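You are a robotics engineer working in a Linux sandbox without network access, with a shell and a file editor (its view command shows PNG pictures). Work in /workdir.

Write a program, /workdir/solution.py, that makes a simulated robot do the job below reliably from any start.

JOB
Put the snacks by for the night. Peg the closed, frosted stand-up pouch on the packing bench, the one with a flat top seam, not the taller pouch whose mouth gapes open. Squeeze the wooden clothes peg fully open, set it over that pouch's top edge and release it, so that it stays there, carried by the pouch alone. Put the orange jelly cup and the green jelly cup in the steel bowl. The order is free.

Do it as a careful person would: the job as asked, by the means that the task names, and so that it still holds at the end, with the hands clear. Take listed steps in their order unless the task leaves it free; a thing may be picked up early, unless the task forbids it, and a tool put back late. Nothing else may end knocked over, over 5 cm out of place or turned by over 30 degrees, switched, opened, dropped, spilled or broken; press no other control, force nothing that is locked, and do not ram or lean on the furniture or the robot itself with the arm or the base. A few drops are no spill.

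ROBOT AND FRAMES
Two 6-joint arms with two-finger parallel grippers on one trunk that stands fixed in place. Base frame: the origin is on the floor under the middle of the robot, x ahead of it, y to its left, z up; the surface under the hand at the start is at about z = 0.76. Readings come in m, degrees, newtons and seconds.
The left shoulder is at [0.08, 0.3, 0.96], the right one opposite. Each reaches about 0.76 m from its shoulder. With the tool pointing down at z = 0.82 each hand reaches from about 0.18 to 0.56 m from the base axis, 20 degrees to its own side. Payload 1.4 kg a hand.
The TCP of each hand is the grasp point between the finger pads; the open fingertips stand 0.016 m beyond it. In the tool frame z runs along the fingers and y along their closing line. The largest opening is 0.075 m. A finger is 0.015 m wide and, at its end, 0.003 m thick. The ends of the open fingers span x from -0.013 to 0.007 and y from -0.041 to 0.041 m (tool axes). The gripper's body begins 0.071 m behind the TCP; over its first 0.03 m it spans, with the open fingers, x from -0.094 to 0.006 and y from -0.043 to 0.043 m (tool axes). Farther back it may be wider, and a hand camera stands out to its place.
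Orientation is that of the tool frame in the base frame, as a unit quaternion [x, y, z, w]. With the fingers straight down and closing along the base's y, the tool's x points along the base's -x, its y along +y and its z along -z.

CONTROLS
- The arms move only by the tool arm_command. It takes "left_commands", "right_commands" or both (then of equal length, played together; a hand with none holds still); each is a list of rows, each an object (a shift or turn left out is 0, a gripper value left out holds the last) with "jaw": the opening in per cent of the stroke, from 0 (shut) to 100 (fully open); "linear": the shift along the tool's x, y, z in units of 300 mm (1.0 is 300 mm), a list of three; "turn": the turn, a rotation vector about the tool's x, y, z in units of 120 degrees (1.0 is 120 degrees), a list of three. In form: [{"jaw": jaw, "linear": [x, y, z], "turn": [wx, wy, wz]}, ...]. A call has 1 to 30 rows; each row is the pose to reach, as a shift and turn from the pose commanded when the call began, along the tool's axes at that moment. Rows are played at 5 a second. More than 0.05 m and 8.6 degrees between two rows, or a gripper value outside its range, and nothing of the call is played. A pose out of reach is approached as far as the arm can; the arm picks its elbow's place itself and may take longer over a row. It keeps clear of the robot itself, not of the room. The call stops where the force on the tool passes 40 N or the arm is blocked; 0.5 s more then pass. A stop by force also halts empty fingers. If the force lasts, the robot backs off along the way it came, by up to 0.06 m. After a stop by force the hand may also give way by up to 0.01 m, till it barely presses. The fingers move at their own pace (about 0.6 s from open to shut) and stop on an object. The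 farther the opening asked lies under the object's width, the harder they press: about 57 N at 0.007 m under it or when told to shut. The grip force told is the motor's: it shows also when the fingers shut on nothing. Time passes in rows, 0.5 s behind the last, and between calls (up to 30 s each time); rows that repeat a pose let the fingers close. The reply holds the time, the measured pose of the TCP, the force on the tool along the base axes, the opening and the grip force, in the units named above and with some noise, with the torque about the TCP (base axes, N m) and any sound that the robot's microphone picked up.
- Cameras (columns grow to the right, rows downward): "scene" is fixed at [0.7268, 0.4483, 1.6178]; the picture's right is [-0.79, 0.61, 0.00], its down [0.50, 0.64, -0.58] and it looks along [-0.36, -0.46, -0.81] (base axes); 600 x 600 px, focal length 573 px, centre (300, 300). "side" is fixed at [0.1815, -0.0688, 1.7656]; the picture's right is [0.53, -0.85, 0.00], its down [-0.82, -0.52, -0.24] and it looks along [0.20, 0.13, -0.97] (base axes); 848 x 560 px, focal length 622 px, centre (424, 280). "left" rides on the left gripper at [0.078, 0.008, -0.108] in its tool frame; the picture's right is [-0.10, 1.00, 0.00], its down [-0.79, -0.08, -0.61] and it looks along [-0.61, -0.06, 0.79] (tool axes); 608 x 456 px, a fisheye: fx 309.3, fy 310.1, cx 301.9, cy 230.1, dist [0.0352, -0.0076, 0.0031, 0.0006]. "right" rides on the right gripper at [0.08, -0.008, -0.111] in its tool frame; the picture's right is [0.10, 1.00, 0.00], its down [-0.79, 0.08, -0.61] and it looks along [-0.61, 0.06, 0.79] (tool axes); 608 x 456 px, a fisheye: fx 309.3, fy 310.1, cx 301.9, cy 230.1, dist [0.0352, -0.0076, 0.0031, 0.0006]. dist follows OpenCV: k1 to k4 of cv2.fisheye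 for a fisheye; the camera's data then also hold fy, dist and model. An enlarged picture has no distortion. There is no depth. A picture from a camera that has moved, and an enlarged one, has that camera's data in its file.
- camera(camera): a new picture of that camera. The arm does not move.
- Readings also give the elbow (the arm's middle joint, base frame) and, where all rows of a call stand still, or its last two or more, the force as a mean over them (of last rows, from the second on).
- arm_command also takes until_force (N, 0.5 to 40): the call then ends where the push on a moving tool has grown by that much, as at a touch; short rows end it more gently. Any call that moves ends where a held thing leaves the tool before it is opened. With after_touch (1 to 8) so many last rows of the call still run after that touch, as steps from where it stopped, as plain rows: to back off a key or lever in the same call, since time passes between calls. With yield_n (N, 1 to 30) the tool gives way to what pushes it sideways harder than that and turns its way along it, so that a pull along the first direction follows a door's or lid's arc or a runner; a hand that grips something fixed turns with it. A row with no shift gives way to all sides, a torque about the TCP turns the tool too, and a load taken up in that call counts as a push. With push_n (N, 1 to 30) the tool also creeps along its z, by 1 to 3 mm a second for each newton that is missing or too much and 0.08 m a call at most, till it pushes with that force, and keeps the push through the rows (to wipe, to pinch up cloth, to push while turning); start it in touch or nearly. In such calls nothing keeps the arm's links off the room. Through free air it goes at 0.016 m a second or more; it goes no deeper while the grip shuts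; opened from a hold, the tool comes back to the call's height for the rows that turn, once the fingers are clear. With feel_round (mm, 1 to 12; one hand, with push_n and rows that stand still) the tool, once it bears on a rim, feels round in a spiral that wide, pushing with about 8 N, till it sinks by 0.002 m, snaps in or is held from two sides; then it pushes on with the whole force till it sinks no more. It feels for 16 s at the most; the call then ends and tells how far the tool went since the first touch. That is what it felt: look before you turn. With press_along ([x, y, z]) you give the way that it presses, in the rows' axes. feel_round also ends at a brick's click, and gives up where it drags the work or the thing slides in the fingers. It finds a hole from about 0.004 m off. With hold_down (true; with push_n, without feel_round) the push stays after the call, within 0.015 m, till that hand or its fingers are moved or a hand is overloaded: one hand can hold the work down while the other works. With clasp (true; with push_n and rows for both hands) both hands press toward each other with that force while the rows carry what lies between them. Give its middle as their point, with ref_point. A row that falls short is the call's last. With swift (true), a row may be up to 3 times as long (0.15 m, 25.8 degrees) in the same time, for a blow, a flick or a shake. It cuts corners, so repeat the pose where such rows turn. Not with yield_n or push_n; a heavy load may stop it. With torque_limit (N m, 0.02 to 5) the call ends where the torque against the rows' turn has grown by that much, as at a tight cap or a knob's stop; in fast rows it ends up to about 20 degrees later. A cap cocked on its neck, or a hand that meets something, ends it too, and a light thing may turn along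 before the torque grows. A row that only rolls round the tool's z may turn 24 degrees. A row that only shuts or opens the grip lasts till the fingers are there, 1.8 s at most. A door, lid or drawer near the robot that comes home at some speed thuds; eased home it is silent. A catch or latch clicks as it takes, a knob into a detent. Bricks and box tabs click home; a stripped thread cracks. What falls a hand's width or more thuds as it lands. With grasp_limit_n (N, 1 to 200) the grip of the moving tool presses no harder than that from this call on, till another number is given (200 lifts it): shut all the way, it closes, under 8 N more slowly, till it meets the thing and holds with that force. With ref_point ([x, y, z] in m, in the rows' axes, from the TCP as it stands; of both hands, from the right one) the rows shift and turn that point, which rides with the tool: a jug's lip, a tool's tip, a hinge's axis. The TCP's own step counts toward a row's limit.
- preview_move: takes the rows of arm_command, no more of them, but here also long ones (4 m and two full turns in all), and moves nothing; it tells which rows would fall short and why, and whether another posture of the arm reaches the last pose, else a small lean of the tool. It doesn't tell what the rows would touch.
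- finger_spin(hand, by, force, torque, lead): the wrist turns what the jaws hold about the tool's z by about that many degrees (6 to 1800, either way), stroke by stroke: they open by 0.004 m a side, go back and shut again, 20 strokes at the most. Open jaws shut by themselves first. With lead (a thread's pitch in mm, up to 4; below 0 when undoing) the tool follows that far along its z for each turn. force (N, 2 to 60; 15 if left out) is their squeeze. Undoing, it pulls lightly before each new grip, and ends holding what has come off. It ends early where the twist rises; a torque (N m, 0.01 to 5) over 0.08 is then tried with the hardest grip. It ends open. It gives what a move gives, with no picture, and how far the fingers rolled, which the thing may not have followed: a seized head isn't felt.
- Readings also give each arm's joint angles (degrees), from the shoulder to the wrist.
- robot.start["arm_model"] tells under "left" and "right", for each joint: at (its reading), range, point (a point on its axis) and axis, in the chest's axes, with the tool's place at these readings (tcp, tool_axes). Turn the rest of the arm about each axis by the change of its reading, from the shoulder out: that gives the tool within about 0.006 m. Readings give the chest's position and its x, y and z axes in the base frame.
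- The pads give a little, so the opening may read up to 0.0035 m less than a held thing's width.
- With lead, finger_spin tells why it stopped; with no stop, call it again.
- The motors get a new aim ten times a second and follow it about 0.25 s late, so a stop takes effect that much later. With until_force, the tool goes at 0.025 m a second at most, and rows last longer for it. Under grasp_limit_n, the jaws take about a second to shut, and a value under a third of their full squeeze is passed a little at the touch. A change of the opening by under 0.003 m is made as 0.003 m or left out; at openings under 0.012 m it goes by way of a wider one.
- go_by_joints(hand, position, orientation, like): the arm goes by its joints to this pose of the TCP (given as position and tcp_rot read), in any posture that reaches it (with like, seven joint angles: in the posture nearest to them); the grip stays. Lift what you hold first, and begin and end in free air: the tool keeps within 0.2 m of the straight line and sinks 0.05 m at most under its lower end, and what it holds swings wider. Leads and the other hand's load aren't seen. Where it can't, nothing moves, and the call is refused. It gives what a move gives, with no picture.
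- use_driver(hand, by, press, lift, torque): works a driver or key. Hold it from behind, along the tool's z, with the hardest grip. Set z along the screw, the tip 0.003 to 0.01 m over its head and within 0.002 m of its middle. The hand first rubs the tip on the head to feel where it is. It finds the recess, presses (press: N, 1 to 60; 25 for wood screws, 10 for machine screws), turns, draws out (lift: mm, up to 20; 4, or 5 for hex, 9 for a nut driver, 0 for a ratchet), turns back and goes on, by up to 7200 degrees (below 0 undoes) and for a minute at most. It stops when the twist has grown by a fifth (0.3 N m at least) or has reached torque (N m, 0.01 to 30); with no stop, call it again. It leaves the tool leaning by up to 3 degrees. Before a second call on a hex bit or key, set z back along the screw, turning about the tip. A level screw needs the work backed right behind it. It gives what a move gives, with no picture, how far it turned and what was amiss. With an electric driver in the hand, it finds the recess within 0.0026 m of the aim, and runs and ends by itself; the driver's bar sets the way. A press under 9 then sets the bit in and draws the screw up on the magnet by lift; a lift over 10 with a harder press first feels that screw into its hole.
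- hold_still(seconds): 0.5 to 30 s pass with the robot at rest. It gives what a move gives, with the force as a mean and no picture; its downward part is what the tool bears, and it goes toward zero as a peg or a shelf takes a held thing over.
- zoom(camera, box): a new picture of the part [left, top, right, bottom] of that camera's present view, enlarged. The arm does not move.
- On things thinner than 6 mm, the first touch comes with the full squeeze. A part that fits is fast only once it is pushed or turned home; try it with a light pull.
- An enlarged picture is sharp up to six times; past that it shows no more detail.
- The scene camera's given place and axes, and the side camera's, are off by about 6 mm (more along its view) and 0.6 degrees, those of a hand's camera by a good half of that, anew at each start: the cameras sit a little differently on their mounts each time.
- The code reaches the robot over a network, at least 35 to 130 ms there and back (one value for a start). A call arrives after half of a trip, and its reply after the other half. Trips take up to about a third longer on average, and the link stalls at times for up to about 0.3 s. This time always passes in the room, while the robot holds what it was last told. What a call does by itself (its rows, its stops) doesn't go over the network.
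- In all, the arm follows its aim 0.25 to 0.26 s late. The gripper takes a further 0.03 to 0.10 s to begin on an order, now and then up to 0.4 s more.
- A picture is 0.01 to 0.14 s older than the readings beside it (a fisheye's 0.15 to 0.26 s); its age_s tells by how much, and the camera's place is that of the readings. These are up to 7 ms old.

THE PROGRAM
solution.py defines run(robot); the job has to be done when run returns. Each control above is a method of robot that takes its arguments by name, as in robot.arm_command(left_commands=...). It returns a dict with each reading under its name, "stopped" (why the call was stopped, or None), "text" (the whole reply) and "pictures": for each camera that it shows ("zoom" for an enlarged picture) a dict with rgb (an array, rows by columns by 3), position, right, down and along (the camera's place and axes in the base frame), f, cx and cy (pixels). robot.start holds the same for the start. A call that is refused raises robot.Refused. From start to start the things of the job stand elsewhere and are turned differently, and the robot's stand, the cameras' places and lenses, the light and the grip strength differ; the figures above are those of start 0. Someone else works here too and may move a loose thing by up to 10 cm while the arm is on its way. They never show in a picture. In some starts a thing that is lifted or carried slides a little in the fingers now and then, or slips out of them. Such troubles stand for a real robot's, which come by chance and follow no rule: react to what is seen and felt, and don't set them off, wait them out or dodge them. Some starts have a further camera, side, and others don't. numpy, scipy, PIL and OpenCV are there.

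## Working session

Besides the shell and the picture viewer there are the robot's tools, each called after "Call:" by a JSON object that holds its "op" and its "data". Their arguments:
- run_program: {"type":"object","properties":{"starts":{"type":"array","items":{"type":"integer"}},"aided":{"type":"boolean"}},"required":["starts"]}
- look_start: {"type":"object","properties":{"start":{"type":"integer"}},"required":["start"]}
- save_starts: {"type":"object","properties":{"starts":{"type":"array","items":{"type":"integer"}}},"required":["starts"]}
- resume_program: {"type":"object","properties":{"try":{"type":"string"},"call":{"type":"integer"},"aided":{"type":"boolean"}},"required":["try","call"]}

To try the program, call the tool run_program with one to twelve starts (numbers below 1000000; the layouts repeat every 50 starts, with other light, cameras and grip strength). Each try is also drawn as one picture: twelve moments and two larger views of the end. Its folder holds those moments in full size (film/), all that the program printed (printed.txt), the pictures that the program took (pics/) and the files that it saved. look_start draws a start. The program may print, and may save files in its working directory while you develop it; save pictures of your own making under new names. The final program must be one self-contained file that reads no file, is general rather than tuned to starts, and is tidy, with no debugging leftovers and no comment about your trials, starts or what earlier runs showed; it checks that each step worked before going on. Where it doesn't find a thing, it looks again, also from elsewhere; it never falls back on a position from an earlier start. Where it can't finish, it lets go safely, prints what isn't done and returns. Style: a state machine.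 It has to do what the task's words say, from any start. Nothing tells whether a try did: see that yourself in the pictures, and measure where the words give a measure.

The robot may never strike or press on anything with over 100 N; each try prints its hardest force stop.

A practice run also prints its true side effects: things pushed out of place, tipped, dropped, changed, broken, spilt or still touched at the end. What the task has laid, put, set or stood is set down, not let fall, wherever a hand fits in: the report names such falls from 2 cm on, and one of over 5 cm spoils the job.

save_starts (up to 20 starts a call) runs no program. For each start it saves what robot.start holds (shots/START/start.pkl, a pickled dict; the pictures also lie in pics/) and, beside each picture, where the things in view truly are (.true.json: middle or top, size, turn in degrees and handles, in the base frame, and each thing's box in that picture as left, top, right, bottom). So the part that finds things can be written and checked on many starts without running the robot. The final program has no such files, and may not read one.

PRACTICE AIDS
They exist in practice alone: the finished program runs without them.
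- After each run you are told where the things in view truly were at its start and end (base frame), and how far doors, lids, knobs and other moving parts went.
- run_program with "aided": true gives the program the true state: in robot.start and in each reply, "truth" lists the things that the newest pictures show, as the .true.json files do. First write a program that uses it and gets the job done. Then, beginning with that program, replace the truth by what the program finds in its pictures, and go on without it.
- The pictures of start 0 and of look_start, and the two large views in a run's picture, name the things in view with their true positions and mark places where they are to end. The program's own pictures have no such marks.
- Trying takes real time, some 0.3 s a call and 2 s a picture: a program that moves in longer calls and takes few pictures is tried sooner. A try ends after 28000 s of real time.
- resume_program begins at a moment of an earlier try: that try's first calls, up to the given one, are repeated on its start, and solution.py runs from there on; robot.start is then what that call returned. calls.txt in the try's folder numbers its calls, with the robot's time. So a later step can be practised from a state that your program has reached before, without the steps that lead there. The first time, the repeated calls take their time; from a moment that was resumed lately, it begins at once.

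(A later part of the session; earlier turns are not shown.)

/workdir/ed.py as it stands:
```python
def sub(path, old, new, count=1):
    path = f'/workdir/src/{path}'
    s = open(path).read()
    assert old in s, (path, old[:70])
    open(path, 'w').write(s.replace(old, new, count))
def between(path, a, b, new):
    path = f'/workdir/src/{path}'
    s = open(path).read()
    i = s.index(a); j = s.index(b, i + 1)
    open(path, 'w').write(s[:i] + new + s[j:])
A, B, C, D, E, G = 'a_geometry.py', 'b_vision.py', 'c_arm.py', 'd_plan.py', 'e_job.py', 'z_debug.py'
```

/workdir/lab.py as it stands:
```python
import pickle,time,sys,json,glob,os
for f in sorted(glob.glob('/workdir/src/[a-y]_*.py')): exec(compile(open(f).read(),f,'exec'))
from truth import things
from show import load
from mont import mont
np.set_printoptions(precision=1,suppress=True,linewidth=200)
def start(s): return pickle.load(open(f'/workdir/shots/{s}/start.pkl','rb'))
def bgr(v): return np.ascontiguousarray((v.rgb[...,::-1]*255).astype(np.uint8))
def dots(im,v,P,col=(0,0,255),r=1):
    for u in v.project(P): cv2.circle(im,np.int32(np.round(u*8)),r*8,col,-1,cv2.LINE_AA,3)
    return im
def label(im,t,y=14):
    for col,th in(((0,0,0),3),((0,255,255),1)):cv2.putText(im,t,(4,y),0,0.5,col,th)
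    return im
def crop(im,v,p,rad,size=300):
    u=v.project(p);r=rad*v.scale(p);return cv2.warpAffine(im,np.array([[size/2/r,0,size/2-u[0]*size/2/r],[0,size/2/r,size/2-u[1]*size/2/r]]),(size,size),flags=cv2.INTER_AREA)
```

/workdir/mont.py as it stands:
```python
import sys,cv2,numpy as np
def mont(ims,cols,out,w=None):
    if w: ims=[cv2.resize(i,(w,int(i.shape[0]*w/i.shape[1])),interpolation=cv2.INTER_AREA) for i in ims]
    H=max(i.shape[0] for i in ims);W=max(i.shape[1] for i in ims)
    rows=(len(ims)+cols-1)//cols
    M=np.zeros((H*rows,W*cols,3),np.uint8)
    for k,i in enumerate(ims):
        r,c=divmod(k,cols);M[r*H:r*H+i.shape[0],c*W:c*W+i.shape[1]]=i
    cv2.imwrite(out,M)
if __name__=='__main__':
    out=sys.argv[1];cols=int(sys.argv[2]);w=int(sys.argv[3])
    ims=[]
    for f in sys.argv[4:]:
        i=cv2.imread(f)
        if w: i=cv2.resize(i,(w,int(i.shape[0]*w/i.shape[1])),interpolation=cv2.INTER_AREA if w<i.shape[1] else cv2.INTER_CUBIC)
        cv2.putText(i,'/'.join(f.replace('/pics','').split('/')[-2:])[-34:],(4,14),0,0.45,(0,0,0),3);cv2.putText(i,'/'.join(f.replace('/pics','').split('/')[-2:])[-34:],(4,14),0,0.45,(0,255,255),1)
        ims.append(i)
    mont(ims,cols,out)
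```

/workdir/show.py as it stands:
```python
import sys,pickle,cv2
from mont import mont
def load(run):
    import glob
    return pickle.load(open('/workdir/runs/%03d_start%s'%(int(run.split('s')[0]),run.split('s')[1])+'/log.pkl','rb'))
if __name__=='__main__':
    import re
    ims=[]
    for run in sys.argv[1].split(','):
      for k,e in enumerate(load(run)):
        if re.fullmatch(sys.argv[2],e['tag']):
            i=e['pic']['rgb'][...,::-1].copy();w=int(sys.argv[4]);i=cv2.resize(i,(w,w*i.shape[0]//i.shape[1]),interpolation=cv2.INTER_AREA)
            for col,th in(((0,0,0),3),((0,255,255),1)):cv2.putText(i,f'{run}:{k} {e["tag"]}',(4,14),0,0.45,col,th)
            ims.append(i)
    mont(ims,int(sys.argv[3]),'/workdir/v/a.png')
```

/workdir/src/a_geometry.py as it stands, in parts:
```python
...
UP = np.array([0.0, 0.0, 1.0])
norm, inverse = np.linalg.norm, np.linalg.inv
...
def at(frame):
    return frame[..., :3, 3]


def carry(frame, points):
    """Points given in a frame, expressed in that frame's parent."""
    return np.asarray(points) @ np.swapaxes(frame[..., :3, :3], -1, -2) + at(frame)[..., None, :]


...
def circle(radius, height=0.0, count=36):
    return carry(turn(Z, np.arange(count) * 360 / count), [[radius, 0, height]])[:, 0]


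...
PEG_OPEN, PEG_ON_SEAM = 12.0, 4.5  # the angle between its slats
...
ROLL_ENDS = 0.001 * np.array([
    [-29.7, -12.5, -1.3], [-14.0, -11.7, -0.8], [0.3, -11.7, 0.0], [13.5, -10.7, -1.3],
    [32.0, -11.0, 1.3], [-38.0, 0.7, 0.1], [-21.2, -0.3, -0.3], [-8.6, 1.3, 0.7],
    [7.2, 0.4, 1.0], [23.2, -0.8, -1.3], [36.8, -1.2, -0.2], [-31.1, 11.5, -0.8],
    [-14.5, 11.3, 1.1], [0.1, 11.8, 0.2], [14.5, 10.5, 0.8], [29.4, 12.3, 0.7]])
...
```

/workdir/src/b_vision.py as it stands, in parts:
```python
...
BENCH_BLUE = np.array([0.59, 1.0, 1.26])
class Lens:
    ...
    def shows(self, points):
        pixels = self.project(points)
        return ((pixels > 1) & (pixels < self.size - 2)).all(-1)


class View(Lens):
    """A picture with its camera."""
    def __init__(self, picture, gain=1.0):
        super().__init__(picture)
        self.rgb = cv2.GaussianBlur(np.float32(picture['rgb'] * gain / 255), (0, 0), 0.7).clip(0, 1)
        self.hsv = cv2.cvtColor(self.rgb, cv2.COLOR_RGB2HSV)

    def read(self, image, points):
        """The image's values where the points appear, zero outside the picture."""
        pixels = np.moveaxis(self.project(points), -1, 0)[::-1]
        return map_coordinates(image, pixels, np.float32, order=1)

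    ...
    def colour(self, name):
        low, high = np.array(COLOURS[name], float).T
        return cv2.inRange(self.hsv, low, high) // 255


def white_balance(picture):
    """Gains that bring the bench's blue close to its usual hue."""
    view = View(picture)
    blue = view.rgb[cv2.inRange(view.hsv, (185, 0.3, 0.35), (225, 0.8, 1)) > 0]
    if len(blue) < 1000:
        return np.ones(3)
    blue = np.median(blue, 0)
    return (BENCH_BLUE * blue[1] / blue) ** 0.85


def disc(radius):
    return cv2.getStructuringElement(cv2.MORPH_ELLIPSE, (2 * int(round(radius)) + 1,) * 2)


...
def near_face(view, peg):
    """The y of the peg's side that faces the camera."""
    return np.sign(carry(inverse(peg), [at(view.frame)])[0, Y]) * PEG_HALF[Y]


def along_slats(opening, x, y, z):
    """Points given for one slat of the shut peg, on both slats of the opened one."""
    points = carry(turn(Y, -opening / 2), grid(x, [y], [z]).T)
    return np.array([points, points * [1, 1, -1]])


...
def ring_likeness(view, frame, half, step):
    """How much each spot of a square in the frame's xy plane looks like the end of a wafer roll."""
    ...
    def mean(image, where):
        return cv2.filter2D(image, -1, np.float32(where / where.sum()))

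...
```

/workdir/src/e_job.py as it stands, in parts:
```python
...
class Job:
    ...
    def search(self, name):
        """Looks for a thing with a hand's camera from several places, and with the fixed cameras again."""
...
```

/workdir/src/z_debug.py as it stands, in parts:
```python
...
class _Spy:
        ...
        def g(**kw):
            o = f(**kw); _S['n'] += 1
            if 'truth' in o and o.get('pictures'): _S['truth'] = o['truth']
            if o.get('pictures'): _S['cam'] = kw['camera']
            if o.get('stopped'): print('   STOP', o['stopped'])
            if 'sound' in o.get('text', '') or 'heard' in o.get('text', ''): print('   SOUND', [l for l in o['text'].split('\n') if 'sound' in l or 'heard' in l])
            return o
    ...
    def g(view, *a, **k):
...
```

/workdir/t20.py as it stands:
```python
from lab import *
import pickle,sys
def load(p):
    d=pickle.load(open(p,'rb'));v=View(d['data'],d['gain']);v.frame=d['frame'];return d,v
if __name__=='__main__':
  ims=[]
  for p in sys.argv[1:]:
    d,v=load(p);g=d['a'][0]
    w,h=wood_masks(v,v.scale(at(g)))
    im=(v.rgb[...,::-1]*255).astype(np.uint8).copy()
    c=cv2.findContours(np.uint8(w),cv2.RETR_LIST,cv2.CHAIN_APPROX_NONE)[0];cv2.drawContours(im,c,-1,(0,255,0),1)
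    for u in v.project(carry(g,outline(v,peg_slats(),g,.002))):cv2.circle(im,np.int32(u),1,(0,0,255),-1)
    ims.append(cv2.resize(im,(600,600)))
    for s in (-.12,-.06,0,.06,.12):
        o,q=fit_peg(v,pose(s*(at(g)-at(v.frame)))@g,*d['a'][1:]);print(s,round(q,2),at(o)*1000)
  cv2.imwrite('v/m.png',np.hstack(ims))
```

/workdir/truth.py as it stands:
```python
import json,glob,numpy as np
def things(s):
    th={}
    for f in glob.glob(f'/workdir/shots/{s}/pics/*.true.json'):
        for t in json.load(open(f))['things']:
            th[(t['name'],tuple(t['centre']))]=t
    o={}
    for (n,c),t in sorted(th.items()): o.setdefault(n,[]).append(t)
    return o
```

View /workdir/v/m.png

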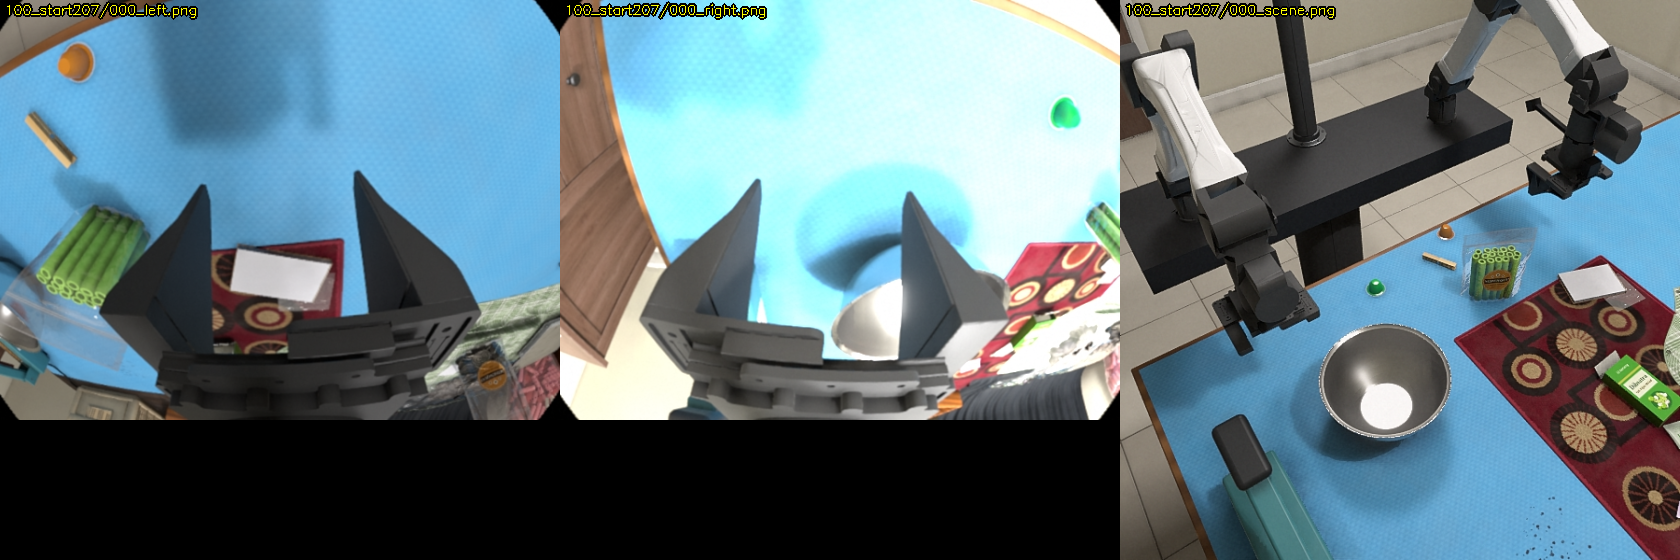

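Call:
{"op": "save_starts", "data": {"starts": [207,300,301,302,303,304,305,306,307,308,309,310,311,312,313,314,315,316,317,318]}}

```text
shots/207: start.pkl, pics/000_scene.true.json, pics/000_right.true.json, pics/000_left.true.json, pics/000_side.true.json
shots/300: start.pkl, pics/000_scene.true.json, pics/000_right.true.json, pics/000_left.true.json, pics/000_side.true.json
shots/301: start.pkl, pics/000_scene.true.json, pics/000_right.true.json, pics/000_left.true.json, pics/000_side.true.json
shots/302: start.pkl, pics/000_scene.true.json, pics/000_right.true.json, pics/000_left.true.json, pics/000_side.true.json
shots/303: start.pkl, pics/000_scene.true.json, pics/000_right.true.json, pics/000_left.true.json, pics/000_side.true.json
shots/304: start.pkl, pics/000_scene.true.json, pics/000_right.true.json, pics/000_left.true.json, pics/000_side.true.json
shots/305: start.pkl, pics/000_scene.true.json, pics/000_right.true.json, pics/000_left.true.json, pics/000_side.true.json
shots/306: start.pkl, pics/000_scene.true.json, pics/000_right.true.json, pics/000_left.true.json, pics/000_side.true.json
shots/307: start.pkl, pics/000_scene.true.json, pics/000_right.true.json, pics/000_left.true.json, pics/000_side.true.json
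shots/308: start.pkl, pics/000_scene.true.json, pics/000_right.true.json, pics/000_left.true.json, pics/000_side.true.json
shots/309: start.pkl, pics/000_scene.true.json, pics/000_right.true.json, pics/000_left.true.json, pics/000_side.true.json
shots/310: start.pkl, pics/000_scene.true.json, pics/000_right.true.json, pics/000_left.true.json, pics/000_side.true.json
shots/311: start.pkl, pics/000_scene.true.json, pics/000_right.true.json, pics/000_left.true.json, pics/000_side.true.json
shots/312: start.pkl, pics/000_scene.true.json, pics/000_right.true.json, pics/000_left.true.json, pics/000_side.true.json
shots/313: start.pkl, pics/000_scene.true.json, pics/000_right.true.json, pics/000_left.true.json, pics/000_side.true.json
shots/314: start.pkl, pics/000_scene.true.json, pics/000_right.true.json, pics/000_left.true.json, pics/000_side.true.json
shots/315: start.pkl, pics/000_scene.true.json, pics/000_right.true.json, pics/000_left.true.json, pics/000_side.true.json
shots/316: start.pkl, pics/000_scene.true.json, pics/000_right.true.json, pics/000_left.true.json, pics/000_side.true.json
shots/317: start.pkl, pics/000_scene.true.json, pics/000_right.true.json, pics/000_left.true.json, pics/000_side.true.json
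shots/318: start.pkl, pics/000_scene.true.json, pics/000_right.true.json, pics/000_left.true.json, pics/000_side.true.json
```

Call:
{"op": "save_starts", "data": {"starts": [319,320,321,322,323,324,325,326,350,351,352,353,354,355,356,357,358,359,360,361]}}

```text
shots/319: start.pkl, pics/000_scene.true.json, pics/000_right.true.json, pics/000_left.true.json, pics/000_side.true.json
shots/320: start.pkl, pics/000_scene.true.json, pics/000_right.true.json, pics/000_left.true.json, pics/000_side.true.json
shots/321: start.pkl, pics/000_scene.true.json, pics/000_right.true.json, pics/000_left.true.json, pics/000_side.true.json
shots/322: start.pkl, pics/000_scene.true.json, pics/000_right.true.json, pics/000_left.true.json, pics/000_side.true.json
shots/323: start.pkl, pics/000_scene.true.json, pics/000_right.true.json, pics/000_left.true.json, pics/000_side.true.json
shots/324: start.pkl, pics/000_scene.true.json, pics/000_right.true.json, pics/000_left.true.json, pics/000_side.true.json
shots/325: start.pkl, pics/000_scene.true.json, pics/000_right.true.json, pics/000_left.true.json, pics/000_side.true.json
shots/326: start.pkl, pics/000_scene.true.json, pics/000_right.true.json, pics/000_left.true.json, pics/000_side.true.json
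shots/350: start.pkl, pics/000_scene.true.json, pics/000_right.true.json, pics/000_left.true.json, pics/000_side.true.json
shots/351: start.pkl, pics/000_scene.true.json, pics/000_right.true.json, pics/000_left.true.json, pics/000_side.true.json
shots/352: start.pkl, pics/000_scene.true.json, pics/000_right.true.json, pics/000_left.true.json, pics/000_side.true.json
shots/353: start.pkl, pics/000_scene.true.json, pics/000_right.true.json, pics/000_left.true.json, pics/000_side.true.json
shots/354: start.pkl, pics/000_scene.true.json, pics/000_right.true.json, pics/000_left.true.json, pics/000_side.true.json
shots/355: start.pkl, pics/000_scene.true.json, pics/000_right.true.json, pics/000_left.true.json, pics/000_side.true.json
shots/356: start.pkl, pics/000_scene.true.json, pics/000_right.true.json, pics/000_left.true.json, pics/000_side.true.json
shots/357: start.pkl, pics/000_scene.true.json, pics/000_right.true.json, pics/000_left.true.json, pics/000_side.true.json
shots/358: start.pkl, pics/000_scene.true.json, pics/000_right.true.json, pics/000_left.true.json, pics/000_side.true.json
shots/359: start.pkl, pics/000_scene.true.json, pics/000_right.true.json, pics/000_left.true.json, pics/000_side.true.json
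shots/360: start.pkl, pics/000_scene.true.json, pics/000_right.true.json, pics/000_left.true.json, pics/000_side.true.json
shots/361: start.pkl, pics/000_scene.true.json, pics/000_right.true.json, pics/000_left.true.json, pics/000_side.true.json
```

Call:
{"op": "save_starts", "data": {"starts": [362,363,364,365,366,367,368,369,370,371,372,373,374,375,376,400,401,402,403,404]}}

```text
shots/362: start.pkl, pics/000_scene.true.json, pics/000_right.true.json, pics/000_left.true.json, pics/000_side.true.json
shots/363: start.pkl, pics/000_scene.true.json, pics/000_right.true.json, pics/000_left.true.json, pics/000_side.true.json
shots/364: start.pkl, pics/000_scene.true.json, pics/000_right.true.json, pics/000_left.true.json, pics/000_side.true.json
shots/365: start.pkl, pics/000_scene.true.json, pics/000_right.true.json, pics/000_left.true.json, pics/000_side.true.json
shots/366: start.pkl, pics/000_scene.true.json, pics/000_right.true.json, pics/000_left.true.json, pics/000_side.true.json
shots/367: start.pkl, pics/000_scene.true.json, pics/000_right.true.json, pics/000_left.true.json, pics/000_side.true.json
shots/368: start.pkl, pics/000_scene.true.json, pics/000_right.true.json, pics/000_left.true.json, pics/000_side.true.json
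shots/369: start.pkl, pics/000_scene.true.json, pics/000_right.true.json, pics/000_left.true.json, pics/000_side.true.json
shots/370: start.pkl, pics/000_scene.true.json, pics/000_right.true.json, pics/000_left.true.json, pics/000_side.true.json
shots/371: start.pkl, pics/000_scene.true.json, pics/000_right.true.json, pics/000_left.true.json, pics/000_side.true.json
shots/372: start.pkl, pics/000_scene.true.json, pics/000_right.true.json, pics/000_left.true.json, pics/000_side.true.json
shots/373: start.pkl, pics/000_scene.true.json, pics/000_right.true.json, pics/000_left.true.json, pics/000_side.true.json
shots/374: start.pkl, pics/000_scene.true.json, pics/000_right.true.json, pics/000_left.true.json, pics/000_side.true.json
shots/375: start.pkl, pics/000_scene.true.json, pics/000_right.true.json, pics/000_left.true.json, pics/000_side.true.json
shots/376: start.pkl, pics/000_scene.true.json, pics/000_right.true.json, pics/000_left.true.json, pics/000_side.true.json
shots/400: start.pkl, pics/000_scene.true.json, pics/000_right.true.json, pics/000_left.true.json, pics/000_side.true.json
shots/401: start.pkl, pics/000_scene.true.json, pics/000_right.true.json, pics/000_left.true.json, pics/000_side.true.json
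shots/402: start.pkl, pics/000_scene.true.json, pics/000_right.true.json, pics/000_left.true.json, pics/000_side.true.json
shots/403: start.pkl, pics/000_scene.true.json, pics/000_right.true.json, pics/000_left.true.json, pics/000_side.true.json
shots/404: start.pkl, pics/000_scene.true.json, pics/000_right.true.json, pics/000_left.true.json, pics/000_side.true.json
```

Call:
{"op": "save_starts", "data": {"starts": [405,406,407,408,409,410,411,412,413,414,415,416,417,418,419,420,421,422,423,424]}}

```text
shots/405: start.pkl, pics/000_scene.true.json, pics/000_right.true.json, pics/000_left.true.json, pics/000_side.true.json
shots/406: start.pkl, pics/000_scene.true.json, pics/000_right.true.json, pics/000_left.true.json, pics/000_side.true.json
shots/407: start.pkl, pics/000_scene.true.json, pics/000_right.true.json, pics/000_left.true.json, pics/000_side.true.json
shots/408: start.pkl, pics/000_scene.true.json, pics/000_right.true.json, pics/000_left.true.json, pics/000_side.true.json
shots/409: start.pkl, pics/000_scene.true.json, pics/000_right.true.json, pics/000_left.true.json, pics/000_side.true.json
shots/410: start.pkl, pics/000_scene.true.json, pics/000_right.true.json, pics/000_left.true.json, pics/000_side.true.json
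shots/411: start.pkl, pics/000_scene.true.json, pics/000_right.true.json, pics/000_left.true.json, pics/000_side.true.json
shots/412: start.pkl, pics/000_scene.true.json, pics/000_right.true.json, pics/000_left.true.json, pics/000_side.true.json
shots/413: start.pkl, pics/000_scene.true.json, pics/000_right.true.json, pics/000_left.true.json, pics/000_side.true.json
shots/414: start.pkl, pics/000_scene.true.json, pics/000_right.true.json, pics/000_left.true.json, pics/000_side.true.json
shots/415: start.pkl, pics/000_scene.true.json, pics/000_right.true.json, pics/000_left.true.json, pics/000_side.true.json
shots/416: start.pkl, pics/000_scene.true.json, pics/000_right.true.json, pics/000_left.true.json, pics/000_side.true.json
shots/417: start.pkl, pics/000_scene.true.json, pics/000_right.true.json, pics/000_left.true.json, pics/000_side.true.json
shots/418: start.pkl, pics/000_scene.true.json, pics/000_right.true.json, pics/000_left.true.json, pics/000_side.true.json
shots/419: start.pkl, pics/000_scene.true.json, pics/000_right.true.json, pics/000_left.true.json, pics/000_side.true.json
shots/420: start.pkl, pics/000_scene.true.json, pics/000_right.true.json, pics/000_left.true.json, pics/000_side.true.json
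shots/421: start.pkl, pics/000_scene.true.json, pics/000_right.true.json, pics/000_left.true.json, pics/000_side.true.json
shots/422: start.pkl, pics/000_scene.true.json, pics/000_right.true.json, pics/000_left.true.json, pics/000_side.true.json
shots/423: start.pkl, pics/000_scene.true.json, pics/000_right.true.json, pics/000_left.true.json, pics/000_side.true.json
shots/424: start.pkl, pics/000_scene.true.json, pics/000_right.true.json, pics/000_left.true.json, pics/000_side.true.json
```

```bash
cd /workdir; cat > t60.py <<'E'
from lab import *
G=[]
for f in sorted(glob.glob('shots/*/start.pkl')):
    s=pickle.load(open(f,'rb'))
    for c,p in s['pictures'].items():
        vv=View(p);m=cv2.inRange(vv.hsv,(172,0.12,0.15),(225,0.85,1))>0
        px=vv.rgb[m]*255; px=px[px[:,1]>np.percentile(px[:,1],40)]
        G.append((int(f.split('/')[1]),c,np.round(np.median(px,0)),round(float((px[:,2]>252).mean()),2),round(float((px[:,1]>252).mean()),2)))
G.sort(key=lambda g:-g[2][:2].sum())
print(len(G));[print(*g) for g in G[:16]+G[len(G)//2:len(G)//2+1]+G[-6:]]
for c in ('left','right','scene','side'): print(c,np.percentile([g[2][0] for g in G if g[1]==c],(0,5,25,50,75,95,100)))
pickle.dump(G,open('expo.pkl','wb'))
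E
python3 t60.py
```

```text
448
207 right [191. 255. 255.] 1.0 1.0
408 left [167. 255. 255.] 1.0 0.96
363 left [147. 253. 255.] 0.99 0.53
51 scene [129. 218. 253.] 0.69 0.0
371 left [127. 218. 255.] 0.95 0.0
0 left [132. 211. 253.] 0.61 0.0
50 left [128. 214. 254.] 0.86 0.0
61 left [137. 205. 237.] 0.0 0.0
55 right [126. 211. 253.] 0.59 0.0
300 scene [128. 207. 251.] 0.48 0.0
57 right [126. 206. 252.] 0.49 0.0
355 side [125. 206. 253.] 0.58 0.0
55 left [121. 210. 253.] 0.57 0.0
313 right [127. 203. 251.] 0.45 0.0
405 right [126. 203. 248.] 0.39 0.0
323 left [121. 207. 253.] 0.58 0.0
407 scene [100. 172. 218.] 0.0 0.0
317 side [ 84. 147. 189.] 0.0 0.0
320 side [ 83. 146. 186.] 0.0 0.0
406 scene [ 81. 147. 195.] 0.0 0.0
310 right [ 91. 135. 160.] 0.0 0.0
368 scene [ 82. 143. 183.] 0.0 0.0
359 right [ 81. 142. 184.] 0.0 0.0
left [ 85.   92.   98.  104.5 111.  123.7 167. ]
right [ 81.   91.   97.8 102.  110.  124.3 191. ]
scene [ 81.   88.   94.   99.  105.  115.4 129. ]
side [ 82.   88.1  95.8  99.  104.  113.4 125. ]
```

```bash
cd /workdir; cat > t61.py <<'E'
from t20 import *
import collections
S=collections.defaultdict(list);K=collections.defaultdict(list)
for run in sorted(glob.glob('runs/09[5-9]_start*')):
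    fs=sorted(glob.glob(run+'/fit*.pkl'))
    for f in fs[::5]:
        d,v=load(f)
        if d['tool'] is None or d['out'][1]<0.8: continue
        P=d['out'][0];k=d['f']
        K[k].append(f)
        def rd(pts): return np.stack([v.read(v.rgb[...,c],pts) for c in range(3)],-1)
        b=v.rgb[v.colour('bench')>0]
        if len(b)>5000: S['bench'].append(np.percentile(b,70,0))
        if k=='fit_cup':
            c=rd(carry(P,np.r_[circle(.004,.022,8),circle(.011,.012,12)]));n=d['a'][0].split()[0]
            o=c[np.argsort(c.sum(1))];S[n+' top'].append(np.median(o[-8:],0));S[n+' side'].append(np.median(o[:10],0))
        elif k=='fit_lying_peg':
            S['wood top'].append(np.median(rd(at(P)+.005*UP+np.linspace(.005,.03,9)[:,None]*P[:3,X]),0))
        elif k=='fit_open_peg':
            S['wood held'].append(np.median(rd(carry(P,along_slats(PEG_OPEN,np.linspace(.006,.031,10),near_face(v,P),.003).reshape(-1,3))),0))
        elif k=='fit_pouch':
            e=ROLL_ENDS[v.shows(carry(P,ROLL_ENDS))]
            S['ring'].append(np.median(rd(carry(P,(e[:,None]+circle(.005,0,8)).reshape(-1,3))),0));S['hole'].append(np.median(rd(carry(P,e)),0))
for k,x in S.items():
    x=np.array(x)*255;print(k,len(x),np.median(x,0).round(),np.percentile(x,10,0).round(),np.percentile(x,90,0).round())
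print({k:len(x) for k,x in K.items()});pickle.dump(dict(K),open('fits.pkl','wb'))
E
python3 t61.py
```

```text
bench 264 [ 95. 161. 203.] [ 78. 134. 170.] [108. 182. 230.]
green top 29 [ 49. 137.  64.] [19. 70. 47.] [ 96. 170. 106.]
green side 29 [17. 91. 50.] [ 3. 43. 16.] [ 23. 119.  65.]
orange top 38 [145.  95.  46.] [82. 54. 30.] [183. 119.  84.]
orange side 38 [91. 69. 42.] [48. 30.  7.] [125.  88.  58.]
wood top 129 [149. 119.  76.] [88. 72. 47.] [195. 163. 112.]
ring 47 [141. 178.  94.] [131. 157.  88.] [161. 198. 110.]
hole 47 [73. 85. 57.] [60. 72. 46.] [ 97. 108.  77.]
wood held 9 [106.  93.  67.] [89. 81. 60.] [132. 117.  86.]
{'fit_bowl': 20, 'fit_cup': 67, 'fit_lying_peg': 129, 'fit_pouch': 47, 'fit_open_peg': 9}
```

```bash
cd /workdir; cat > p1.py <<'E'
from ed import *
sub(B, "np.float32(picture['rgb'] * gain / 255)", "np.float32(unclip(picture['rgb'] / 255) * gain)")
between(B, "def white_balance(picture):", "def disc(", '''def unclip(rgb):
    """Restores the channels that glare has cut off, as the blue bench or else a warm surface would have them."""
    (red, green, blue), (red_cut, green_cut, blue_cut) = np.moveaxis([rgb, rgb > 0.98], -1, 1)
    cool, warm = blue_cut > red_cut, red_cut > blue_cut
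    green = np.maximum(green, green_cut * (cool * red / BENCH_BLUE[0] + warm * 1.5 * blue))
    return np.stack([np.maximum(red, warm * (1.8 * green - 0.8 * blue)), green,
                     np.maximum(blue, cool * BENCH_BLUE[2] * green)], -1)


def white_balance(picture):
    """Gains that bring the bench's blue close to its usual hue, and dim it if it is too bright."""
    view = View(picture, 0.5)
    blue = 2 * view.rgb[cv2.inRange(view.hsv, (185, 0.3, 0.17), (225, 0.8, 1)) > 0]
    if len(blue) < 1000:
        return np.ones(3)
    blue = np.median(blue, 0)
    return (BENCH_BLUE * blue[1] / blue) ** 0.85 * min(0.72 / blue[1], 1)


''')
E
python3 p1.py; cat > t62.py <<'E'
from t20 import *
from PIL import Image
import collections
K=pickle.load(open('fits.pkl','rb'))
kinds=sys.argv[1].split(',');levels=[float(x) for x in sys.argv[2].split(',')];stride=int(sys.argv[3])
def over(rgb,k): return np.clip(rgb*k,0,255).astype(np.uint8)
cache={}
def sim(f,level):
    d,v=load(f);run=os.path.dirname(f)
    n=os.path.basename(f)[:6];cam=[c for c in('left','right') if glob.glob(f'{run}/{n}_{c}_*')]
    if not cam:
        cam=['left' if norm(at(d['tool'])-[0.06,0.3,0.96])<0 else None]
        import re
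        cam=[re.search(r'#%d (\w+) '%int(n[3:]),open(run+'/log.txt').read())[1]]
    key=(run,cam[0],level)
    if key not in cache:
        p=dict(d['data'],rgb=np.array(Image.open(f'{run}/pics/000_{cam[0]}.png').convert('RGB')))
        w=View(p);g=np.median(w.rgb[cv2.inRange(w.hsv,(185,.3,.35),(225,.8,1))>0],0)[1]
        k=level/g if level else 1
        cache[key]=k,white_balance(dict(p,rgb=over(p['rgb'],k)))
    k,gain=cache[key]
    w=View(dict(d['data'],rgb=over(d['data']['rgb'],k)),gain);w.frame=d['frame']
    return d,w
if __name__=='__main__':
  for kind in kinds:
    for level in levels:
        R=[]
        for f in K[kind][::stride]:
            d,w=sim(f,level)
            a=[x+' cup' if isinstance(x,str) and ' ' not in x else x for x in d['a']]
            P,q=globals()[kind](w,*a,**d['k'])
            R.append((norm(at(P)-at(d['out'][0]))*1000,q,d['out'][1],f))
        e=np.array([r[0] for r in R]);q=np.array([r[1] for r in R])
        print(kind,level,len(R),'diff',np.percentile(e,(50,75,90,100)),'q',np.percentile(q,(0,10,50)).round(2)*100,[(r[3][5:-4],round(r[0],1),round(r[1],2)) for r in sorted(R,key=lambda r:-r[0])[:3]],flush=True)
E
(python3 t62.py fit_lying_peg,fit_open_peg 0,1.0,1.3 3 > o1.txt &  python3 t62.py fit_cup,fit_pouch,fit_bowl 0,1.0,1.3 2 > o2.txt; wait); cat o1.txt o2.txt | sed 's/np.float64//g'
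```

```text
fit_lying_peg 0.0 43 diff [0. 0. 0. 1.] q [90. 93. 98.] [('099_start206/fit088', (1.0), (1.0)), ('095_start111/fit075', (0.1), (0.99)), ('095_start111/fit096', (0.1), (0.92))]
fit_lying_peg 1.0 43 diff [0.4 1.2 1.5 4.4] q [88. 90. 96.] [('096_start23/fit082', (4.4), (0.99)), ('099_start201/fit073', (3.7), (1.0)), ('095_start69/fit107', (1.8), (0.91))]
fit_lying_peg 1.3 43 diff [ 1.3  1.7  2.9 20.9] q [46. 88. 92.] [('096_start21/fit073', (20.9), (0.46)), ('095_start111/fit096', (7.2), (0.88)), ('096_start23/fit082', (5.1), (1.0))]
fit_open_peg 0.0 3 diff [0.1 0.5 0.7 0.9] q [89. 89. 92.] [('096_start23/fit109', (0.9), (0.92)), ('095_start112/fit100', (0.1), (0.96)), ('099_start204/fit100', (0.0), (0.89))]
fit_open_peg 1.0 3 diff [0.5 0.7 0.8 0.9] q [89. 89. 91.] [('096_start23/fit109', (0.9), (0.91)), ('095_start112/fit100', (0.5), (0.96)), ('099_start204/fit100', (0.0), (0.89))]
fit_open_peg 1.3 3 diff [1.8 2.4 2.7 2.9] q [85. 86. 88.] [('095_start112/fit100', (2.9), (0.85)), ('096_start23/fit109', (1.8), (0.88)), ('099_start204/fit100', (0.1), (0.88))]
fit_cup 0.0 34 diff [0.  0.  0.  0.1] q [83. 89. 97.] [('095_start112/fit043', (0.1), (0.99)), ('095_start111/fit038', (0.0), (1.0)), ('095_start111/fit016', (0.0), (0.92))]
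fit_cup 1.0 34 diff [0.8 1.9 3.  5.4] q [85. 91. 98.] [('099_start202/fit049', (5.4), (1.0)), ('095_start69/fit057', (3.3), (0.95)), ('098_start25/fit016', (3.2), (0.98))]
fit_cup 1.3 34 diff [ 2.   3.6  7.  13.8] q [77. 86. 95.] [('095_start111/fit016', (13.8), (1.0)), ('099_start204/fit016', (11.1), (1.0)), ('096_start21/fit038', (9.4), (0.82))]
fit_pouch 0.0 24 diff [0.  0.  0.  0.3] q [81. 88. 97.] [('095_start111/fit130', (0.3), (0.81)), ('095_start112/fit109', (0.0), (0.88)), ('095_start112/fit129', (0.0), (1.0))]
fit_pouch 1.0 24 diff [0.9 1.5 1.7 3. ] q [62. 75. 88.] [('098_start24/fit140', (3.0), (0.94)), ('096_start22/fit126', (2.4), (0.75)), ('098_start25/fit140', (1.7), (0.88))]
fit_pouch 1.3 24 diff [1.3 3.1 7.  9.9] q [ 0. 62. 75.] [('096_start22/fit106', (9.9), (0.69)), ('096_start21/fit113', (8.4), 0.0), ('098_start22/fit130', (7.6), (0.75))]
fit_bowl 0.0 10 diff [1.2 1.6 2.1 3.4] q [ 87.  96. 100.] [('099_start203/fit001', (3.4), (1.0)), ('095_start116/fit001', (1.9), (0.97)), ('099_start205/fit001', (1.7), (1.0))]
fit_bowl 1.0 10 diff [1.1 1.3 1.4 2.3] q [ 87.  95. 100.] [('099_start203/fit001', (2.3), (1.0)), ('096_start22/fit001', (1.3), (1.0)), ('098_start22/fit001', (1.3), (1.0))]
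fit_bowl 1.3 10 diff [2.4 3.5 3.6 3.7] q [ 87.  95. 100.] [('099_start203/fit001', (3.7), (1.0)), ('096_start22/fit001', (3.6), (1.0)), ('098_start22/fit001', (3.6), (1.0))]
```

```bash
cd /workdir; cat > t63.py <<'E'
from t62 import *
rows=[]
for f in ('096_start21/fit113','096_start22/fit106','098_start22/fit130'):
    f='runs/'+f+'.pkl';ims=[]
    for level in (0,1.3):
        d,w=sim(f,level);P=d['out'][0]
        ims.append(crop(bgr(w),w,at(P),0.04,330))
        L=ring_likeness(w,P,0.05,0.0003);ims.append(cv2.cvtColor(cv2.resize(np.uint8(np.clip(L,0,1)*255),(330,330)),cv2.COLOR_GRAY2BGR))
    rows.append(np.hstack(ims));print(d['out'][1],d['a'][1])
cv2.imwrite('v/m.png',np.vstack(rows))
E
python3 t63.py
```

```text
Traceback (most recent call last):
  File "/workdir/t63.py", line 1, in <module>
    from t62 import *
  File "/workdir/t62.py", line 5, in <module>
    kinds=sys.argv[1].split(',');levels=[float(x) for x in sys.argv[2].split(',')];stride=int(sys.argv[3])
          ~~~~~~~~^^^
IndexError: list index out of range
```

View /workdir/v/m.png

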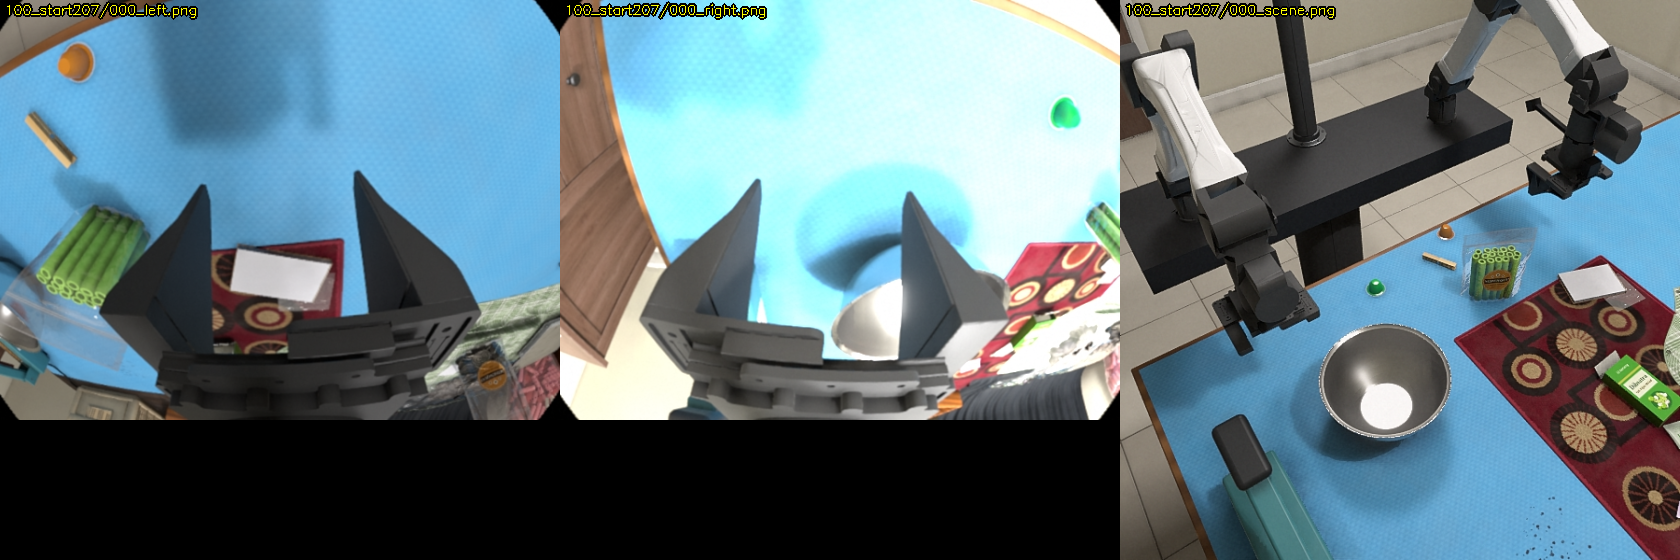

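```bash
cd /workdir; python3 - <<'E'
s=open('t62.py').read()
l="kinds=sys.argv[1].split(',');levels=[float(x) for x in sys.argv[2].split(',')];stride=int(sys.argv[3])\n"
s=s.replace(l,'').replace("if __name__=='__main__':\n","if __name__=='__main__':\n  "+l)
open('t62.py','w').write(s)
E
python3 t63.py
```

```text
1.0 (0.005, 0.005, 0.008, 3, 3, 3)
0.9375 (0.005, 0.005, 0.003, 0.2, 0.5, 1)
1.0 (0.005, 0.005, 0.003, 0.2, 0.5, 1)
```

View /workdir/v/m.png

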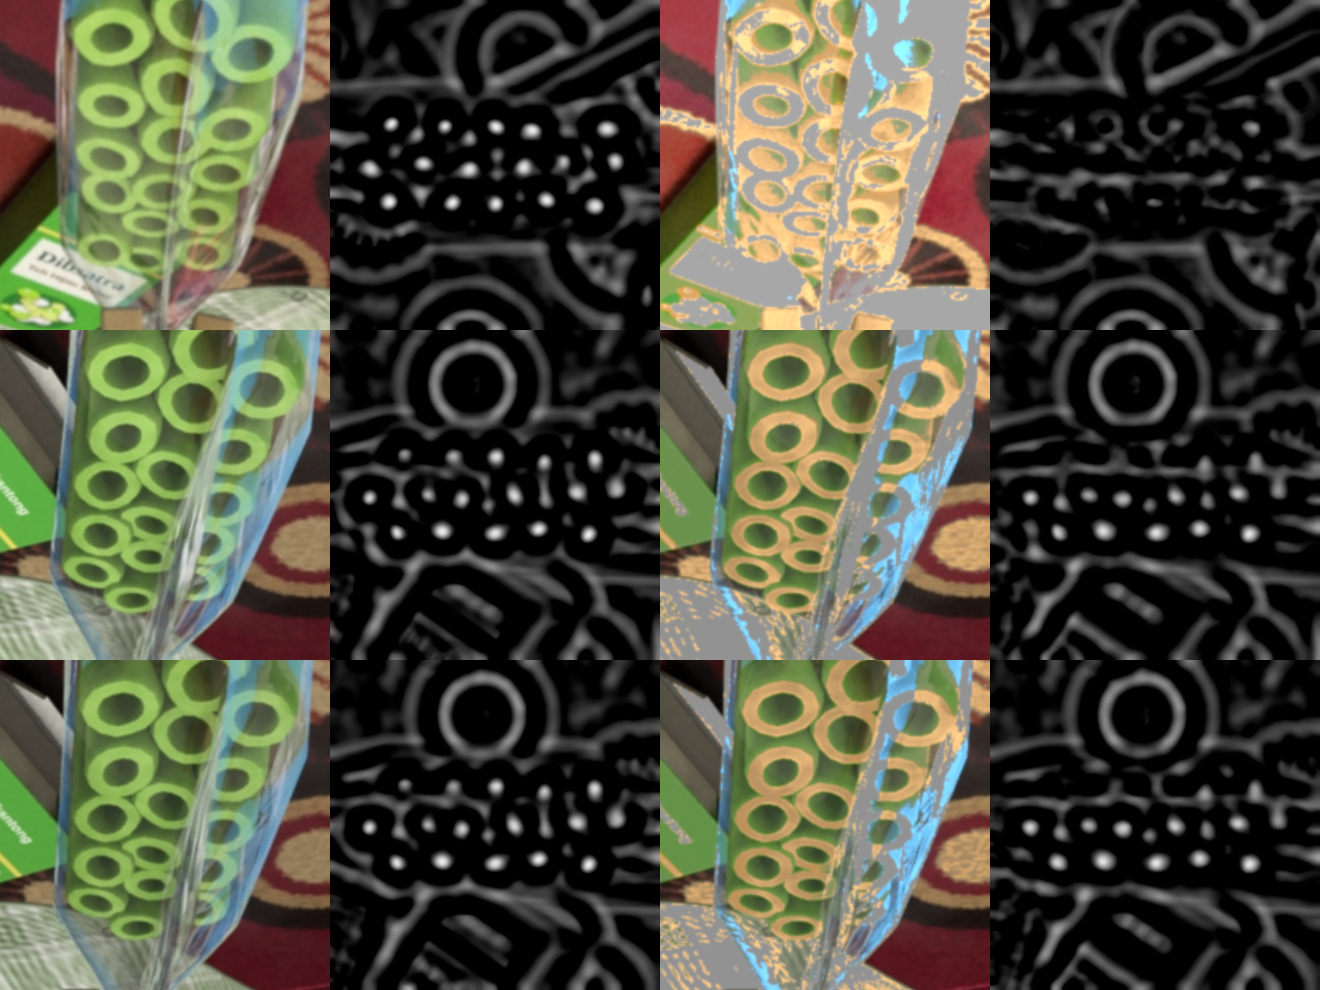

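```bash
cd /workdir; cat > p1.py <<'E'
from ed import *
between(B, "def unclip(rgb):", "def white_balance(", '''def unclip(rgb):
    """Restores the channels that glare has cut off, as the blue bench, a warm or a white surface would have them."""
    (red, green, blue), (red_cut, green_cut, blue_cut) = np.moveaxis([rgb, rgb > 0.98], -1, 1)
    cool, warm, white = blue_cut > red_cut, red_cut > blue_cut, red_cut * blue_cut
    green = np.maximum(green, green_cut * (cool * red / BENCH_BLUE[0] + warm * 1.5 * blue))
    red, blue = np.maximum(red, warm * (1.8 * green - 0.8 * blue)), np.maximum(blue, cool * BENCH_BLUE[2] * green)
    return np.stack([red, green, blue], -1) + white[..., None]


''')
sub(B, "cv2.GaussianBlur(np.float32(unclip(picture['rgb'] / 255) * gain), (0, 0), 0.7).clip(0, 1)", "cv2.GaussianBlur(np.float32(unclip(picture['rgb'] / 255) * gain).clip(0, 1), (0, 0), 0.7)")
E
python3 p1.py; (python3 t62.py fit_lying_peg,fit_open_peg 0,1.3 3 > o1.txt &  python3 t62.py fit_cup,fit_pouch,fit_bowl 0,1.0,1.3 2 > o2.txt; wait); cat o1.txt o2.txt | sed 's/np.float64//g' | cut -c1-190
```

```text
fit_lying_peg 0.0 43 diff [0. 0. 0. 1.] q [90. 93. 98.] [('099_start206/fit088', (1.0), (1.0)), ('095_start111/fit075', (0.1), (0.99)), ('095_start111/fit096', (0.1), (0.92))]
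fit_lying_peg 1.3 43 diff [ 0.9  1.6  2.7 17. ] q [60. 88. 92.] [('096_start21/fit073', (17.0), (0.6)), ('095_start111/fit096', (8.5), (0.83)), ('096_start23/fit082', (5.1), (1.0))]
fit_open_peg 0.0 3 diff [0.1 0.5 0.7 0.9] q [89. 89. 92.] [('096_start23/fit109', (0.9), (0.92)), ('095_start112/fit100', (0.1), (0.96)), ('099_start204/fit100', (0.0), (0.89))]
fit_open_peg 1.3 3 diff [1.6 2.6 3.2 3.6] q [84. 85. 89.] [('095_start112/fit100', (3.6), (0.84)), ('096_start23/fit109', (1.6), (0.89)), ('099_start204/fit100', (0.2), (0.89))]
fit_cup 0.0 34 diff [0.  0.  0.  0.1] q [83. 89. 97.] [('095_start112/fit043', (0.1), (0.99)), ('095_start111/fit038', (0.1), (1.0)), ('095_start111/fit016', (0.0), (0.92))]
fit_cup 1.0 34 diff [0.6 1.  1.6 3.9] q [85. 90. 96.] [('099_start202/fit049', (3.9), (0.96)), ('095_start112/fit021', (2.4), (0.91)), ('099_start202/fit113', (1.9), (0.92))]
fit_cup 1.3 34 diff [ 1.2  2.5  6.3 10.7] q [80. 86. 95.] [('095_start111/fit016', (10.7), (0.98)), ('096_start21/fit038', (9.8), (0.84)), ('099_start204/fit016', (8.9), (0.96))]
fit_pouch 0.0 24 diff [0.  0.  0.  0.2] q [81. 88. 97.] [('095_start111/fit130', (0.2), (0.81)), ('095_start112/fit109', (0.0), (0.88)), ('095_start112/fit129', (0.0), (1.0))]
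fit_pouch 1.0 24 diff [0.7 1.1 1.6 1.8] q [75. 83. 94.] [('098_start25/fit160', (1.8), (1.0)), ('098_start25/fit140', (1.7), (0.88)), ('098_start22/fit232', (1.6), (0.81))]
fit_pouch 1.3 24 diff [ 0.8  1.5  2.8 14. ] q [ 0. 69. 88.] [('096_start21/fit113', (14.0), (0.19)), ('098_start22/fit150', (2.8), (0.81)), ('099_start202/fit190', (2.8), (0.88))]
fit_bowl 0.0 10 diff [1.1 1.2 2.  2.9] q [ 87.  96. 100.] [('099_start203/fit001', (2.9), (1.0)), ('099_start205/fit001', (1.8), (1.0)), ('098_start25/fit001', (1.2), (1.0))]
fit_bowl 1.0 10 diff [0.7 1.2 1.3 2.1] q [ 86.  95. 100.] [('099_start203/fit001', (2.1), (1.0)), ('096_start22/fit001', (1.2), (1.0)), ('098_start22/fit001', (1.2), (1.0))]
fit_bowl 1.3 10 diff [1.7 2.7 3.  3.3] q [ 85.  94. 100.] [('099_start203/fit001', (3.3), (1.0)), ('096_start22/fit001', (2.9), (1.0)), ('098_start22/fit001', (2.9), (1.0))]
```

```bash
cd /workdir; cat > t64.py <<'E'
from lab import *
import re
R=[]
for run in sorted(glob.glob('runs/09[3-9]_start*')+glob.glob('runs/100_start*')):
    st=''
    for l in open(run+'/log.txt'):
        m=re.match(r'\[\d+\] t=\S+ (\w+)',l)
        if m: st=m[1]
        m=re.search(r'(left|right) (peg|green|orange) q=(\S+) at \[(.*?)\].* up \[(.*?)\]',l)
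        if m and st in('TAKE','CLOSE_IN') and float(m[3])>=0.5:
            z=float(m[4].split()[2])-(766 if m[2]=='peg' else 760);u=np.abs([float(x) for x in m[5].split()])/57.3
            R.append((z,np.degrees(np.arccos(min(u[1:].max(),1))),float(m[3]),run[5:],m[2]))
for nm,sel in (('q>.85',[r for r in R if r[2]>.85]),('low',[r for r in R if r[2]<=.85 and '207' not in r[3]]),('207',[r for r in R if r[2]<=.85 and '207' in r[3]])):
    print(nm,len(sel),'z',np.percentile([r[0] for r in sel],(0,1,10,50,90,99,100)),'tilt',np.percentile([r[1] for r in sel],(0,10,50,90,99,100)))
print([(round(r[0]),round(r[1]),*r[2:]) for r in sorted([r for r in R if '207' not in r[3]],key=lambda r:-r[1])[:8]])
E
python3 t64.py
```

```text
Traceback (most recent call last):
  File "/workdir/t64.py", line 6, in <module>
    for l in open(run+'/log.txt'):
             ~~~~^^^^^^^^^^^^^^^^
FileNotFoundError: [Errno 2] No such file or directory: 'runs/097_start22/log.txt'
```

```bash
cd /workdir; sed -i "s|for l in open(run+'/log.txt'):|for l in (open(run+'/log.txt') if os.path.exists(run+'/log.txt') else []):|" t64.py; python3 t64.py
```

```text
q>.85 1072 z [-24.1 -13.8  -7.1  -0.3   6.2  14.5  17.2] tilt [0.  0.  3.4 4.8 6.8 9. ]
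low 30 z [-10.4  -9.9  -4.8  -0.1   1.7   7.1   9.2] tilt [0.  0.  3.4 4.8 4.8 4.8]
207 21 z [-43.5 -43.3 -41.9 -31.4 -12.3  -9.8  -9.6] tilt [18.9 19.8 23.6 64.4 64.8 64.8]
[(-12, 9, 0.96, '094_start114', 'peg'), (-12, 9, 0.96, '100_start210', 'peg'), (-12, 8, 0.96, '094_start114', 'peg'), (-15, 8, 0.97, '093_start64', 'peg'), (-11, 8, 0.96, '093_start64', 'peg'), (-11, 8, 0.96, '093_start64', 'peg'), (-13, 8, 0.96, '094_start114', 'peg'), (-9, 7, 0.98, '093_start14', 'peg')]
```

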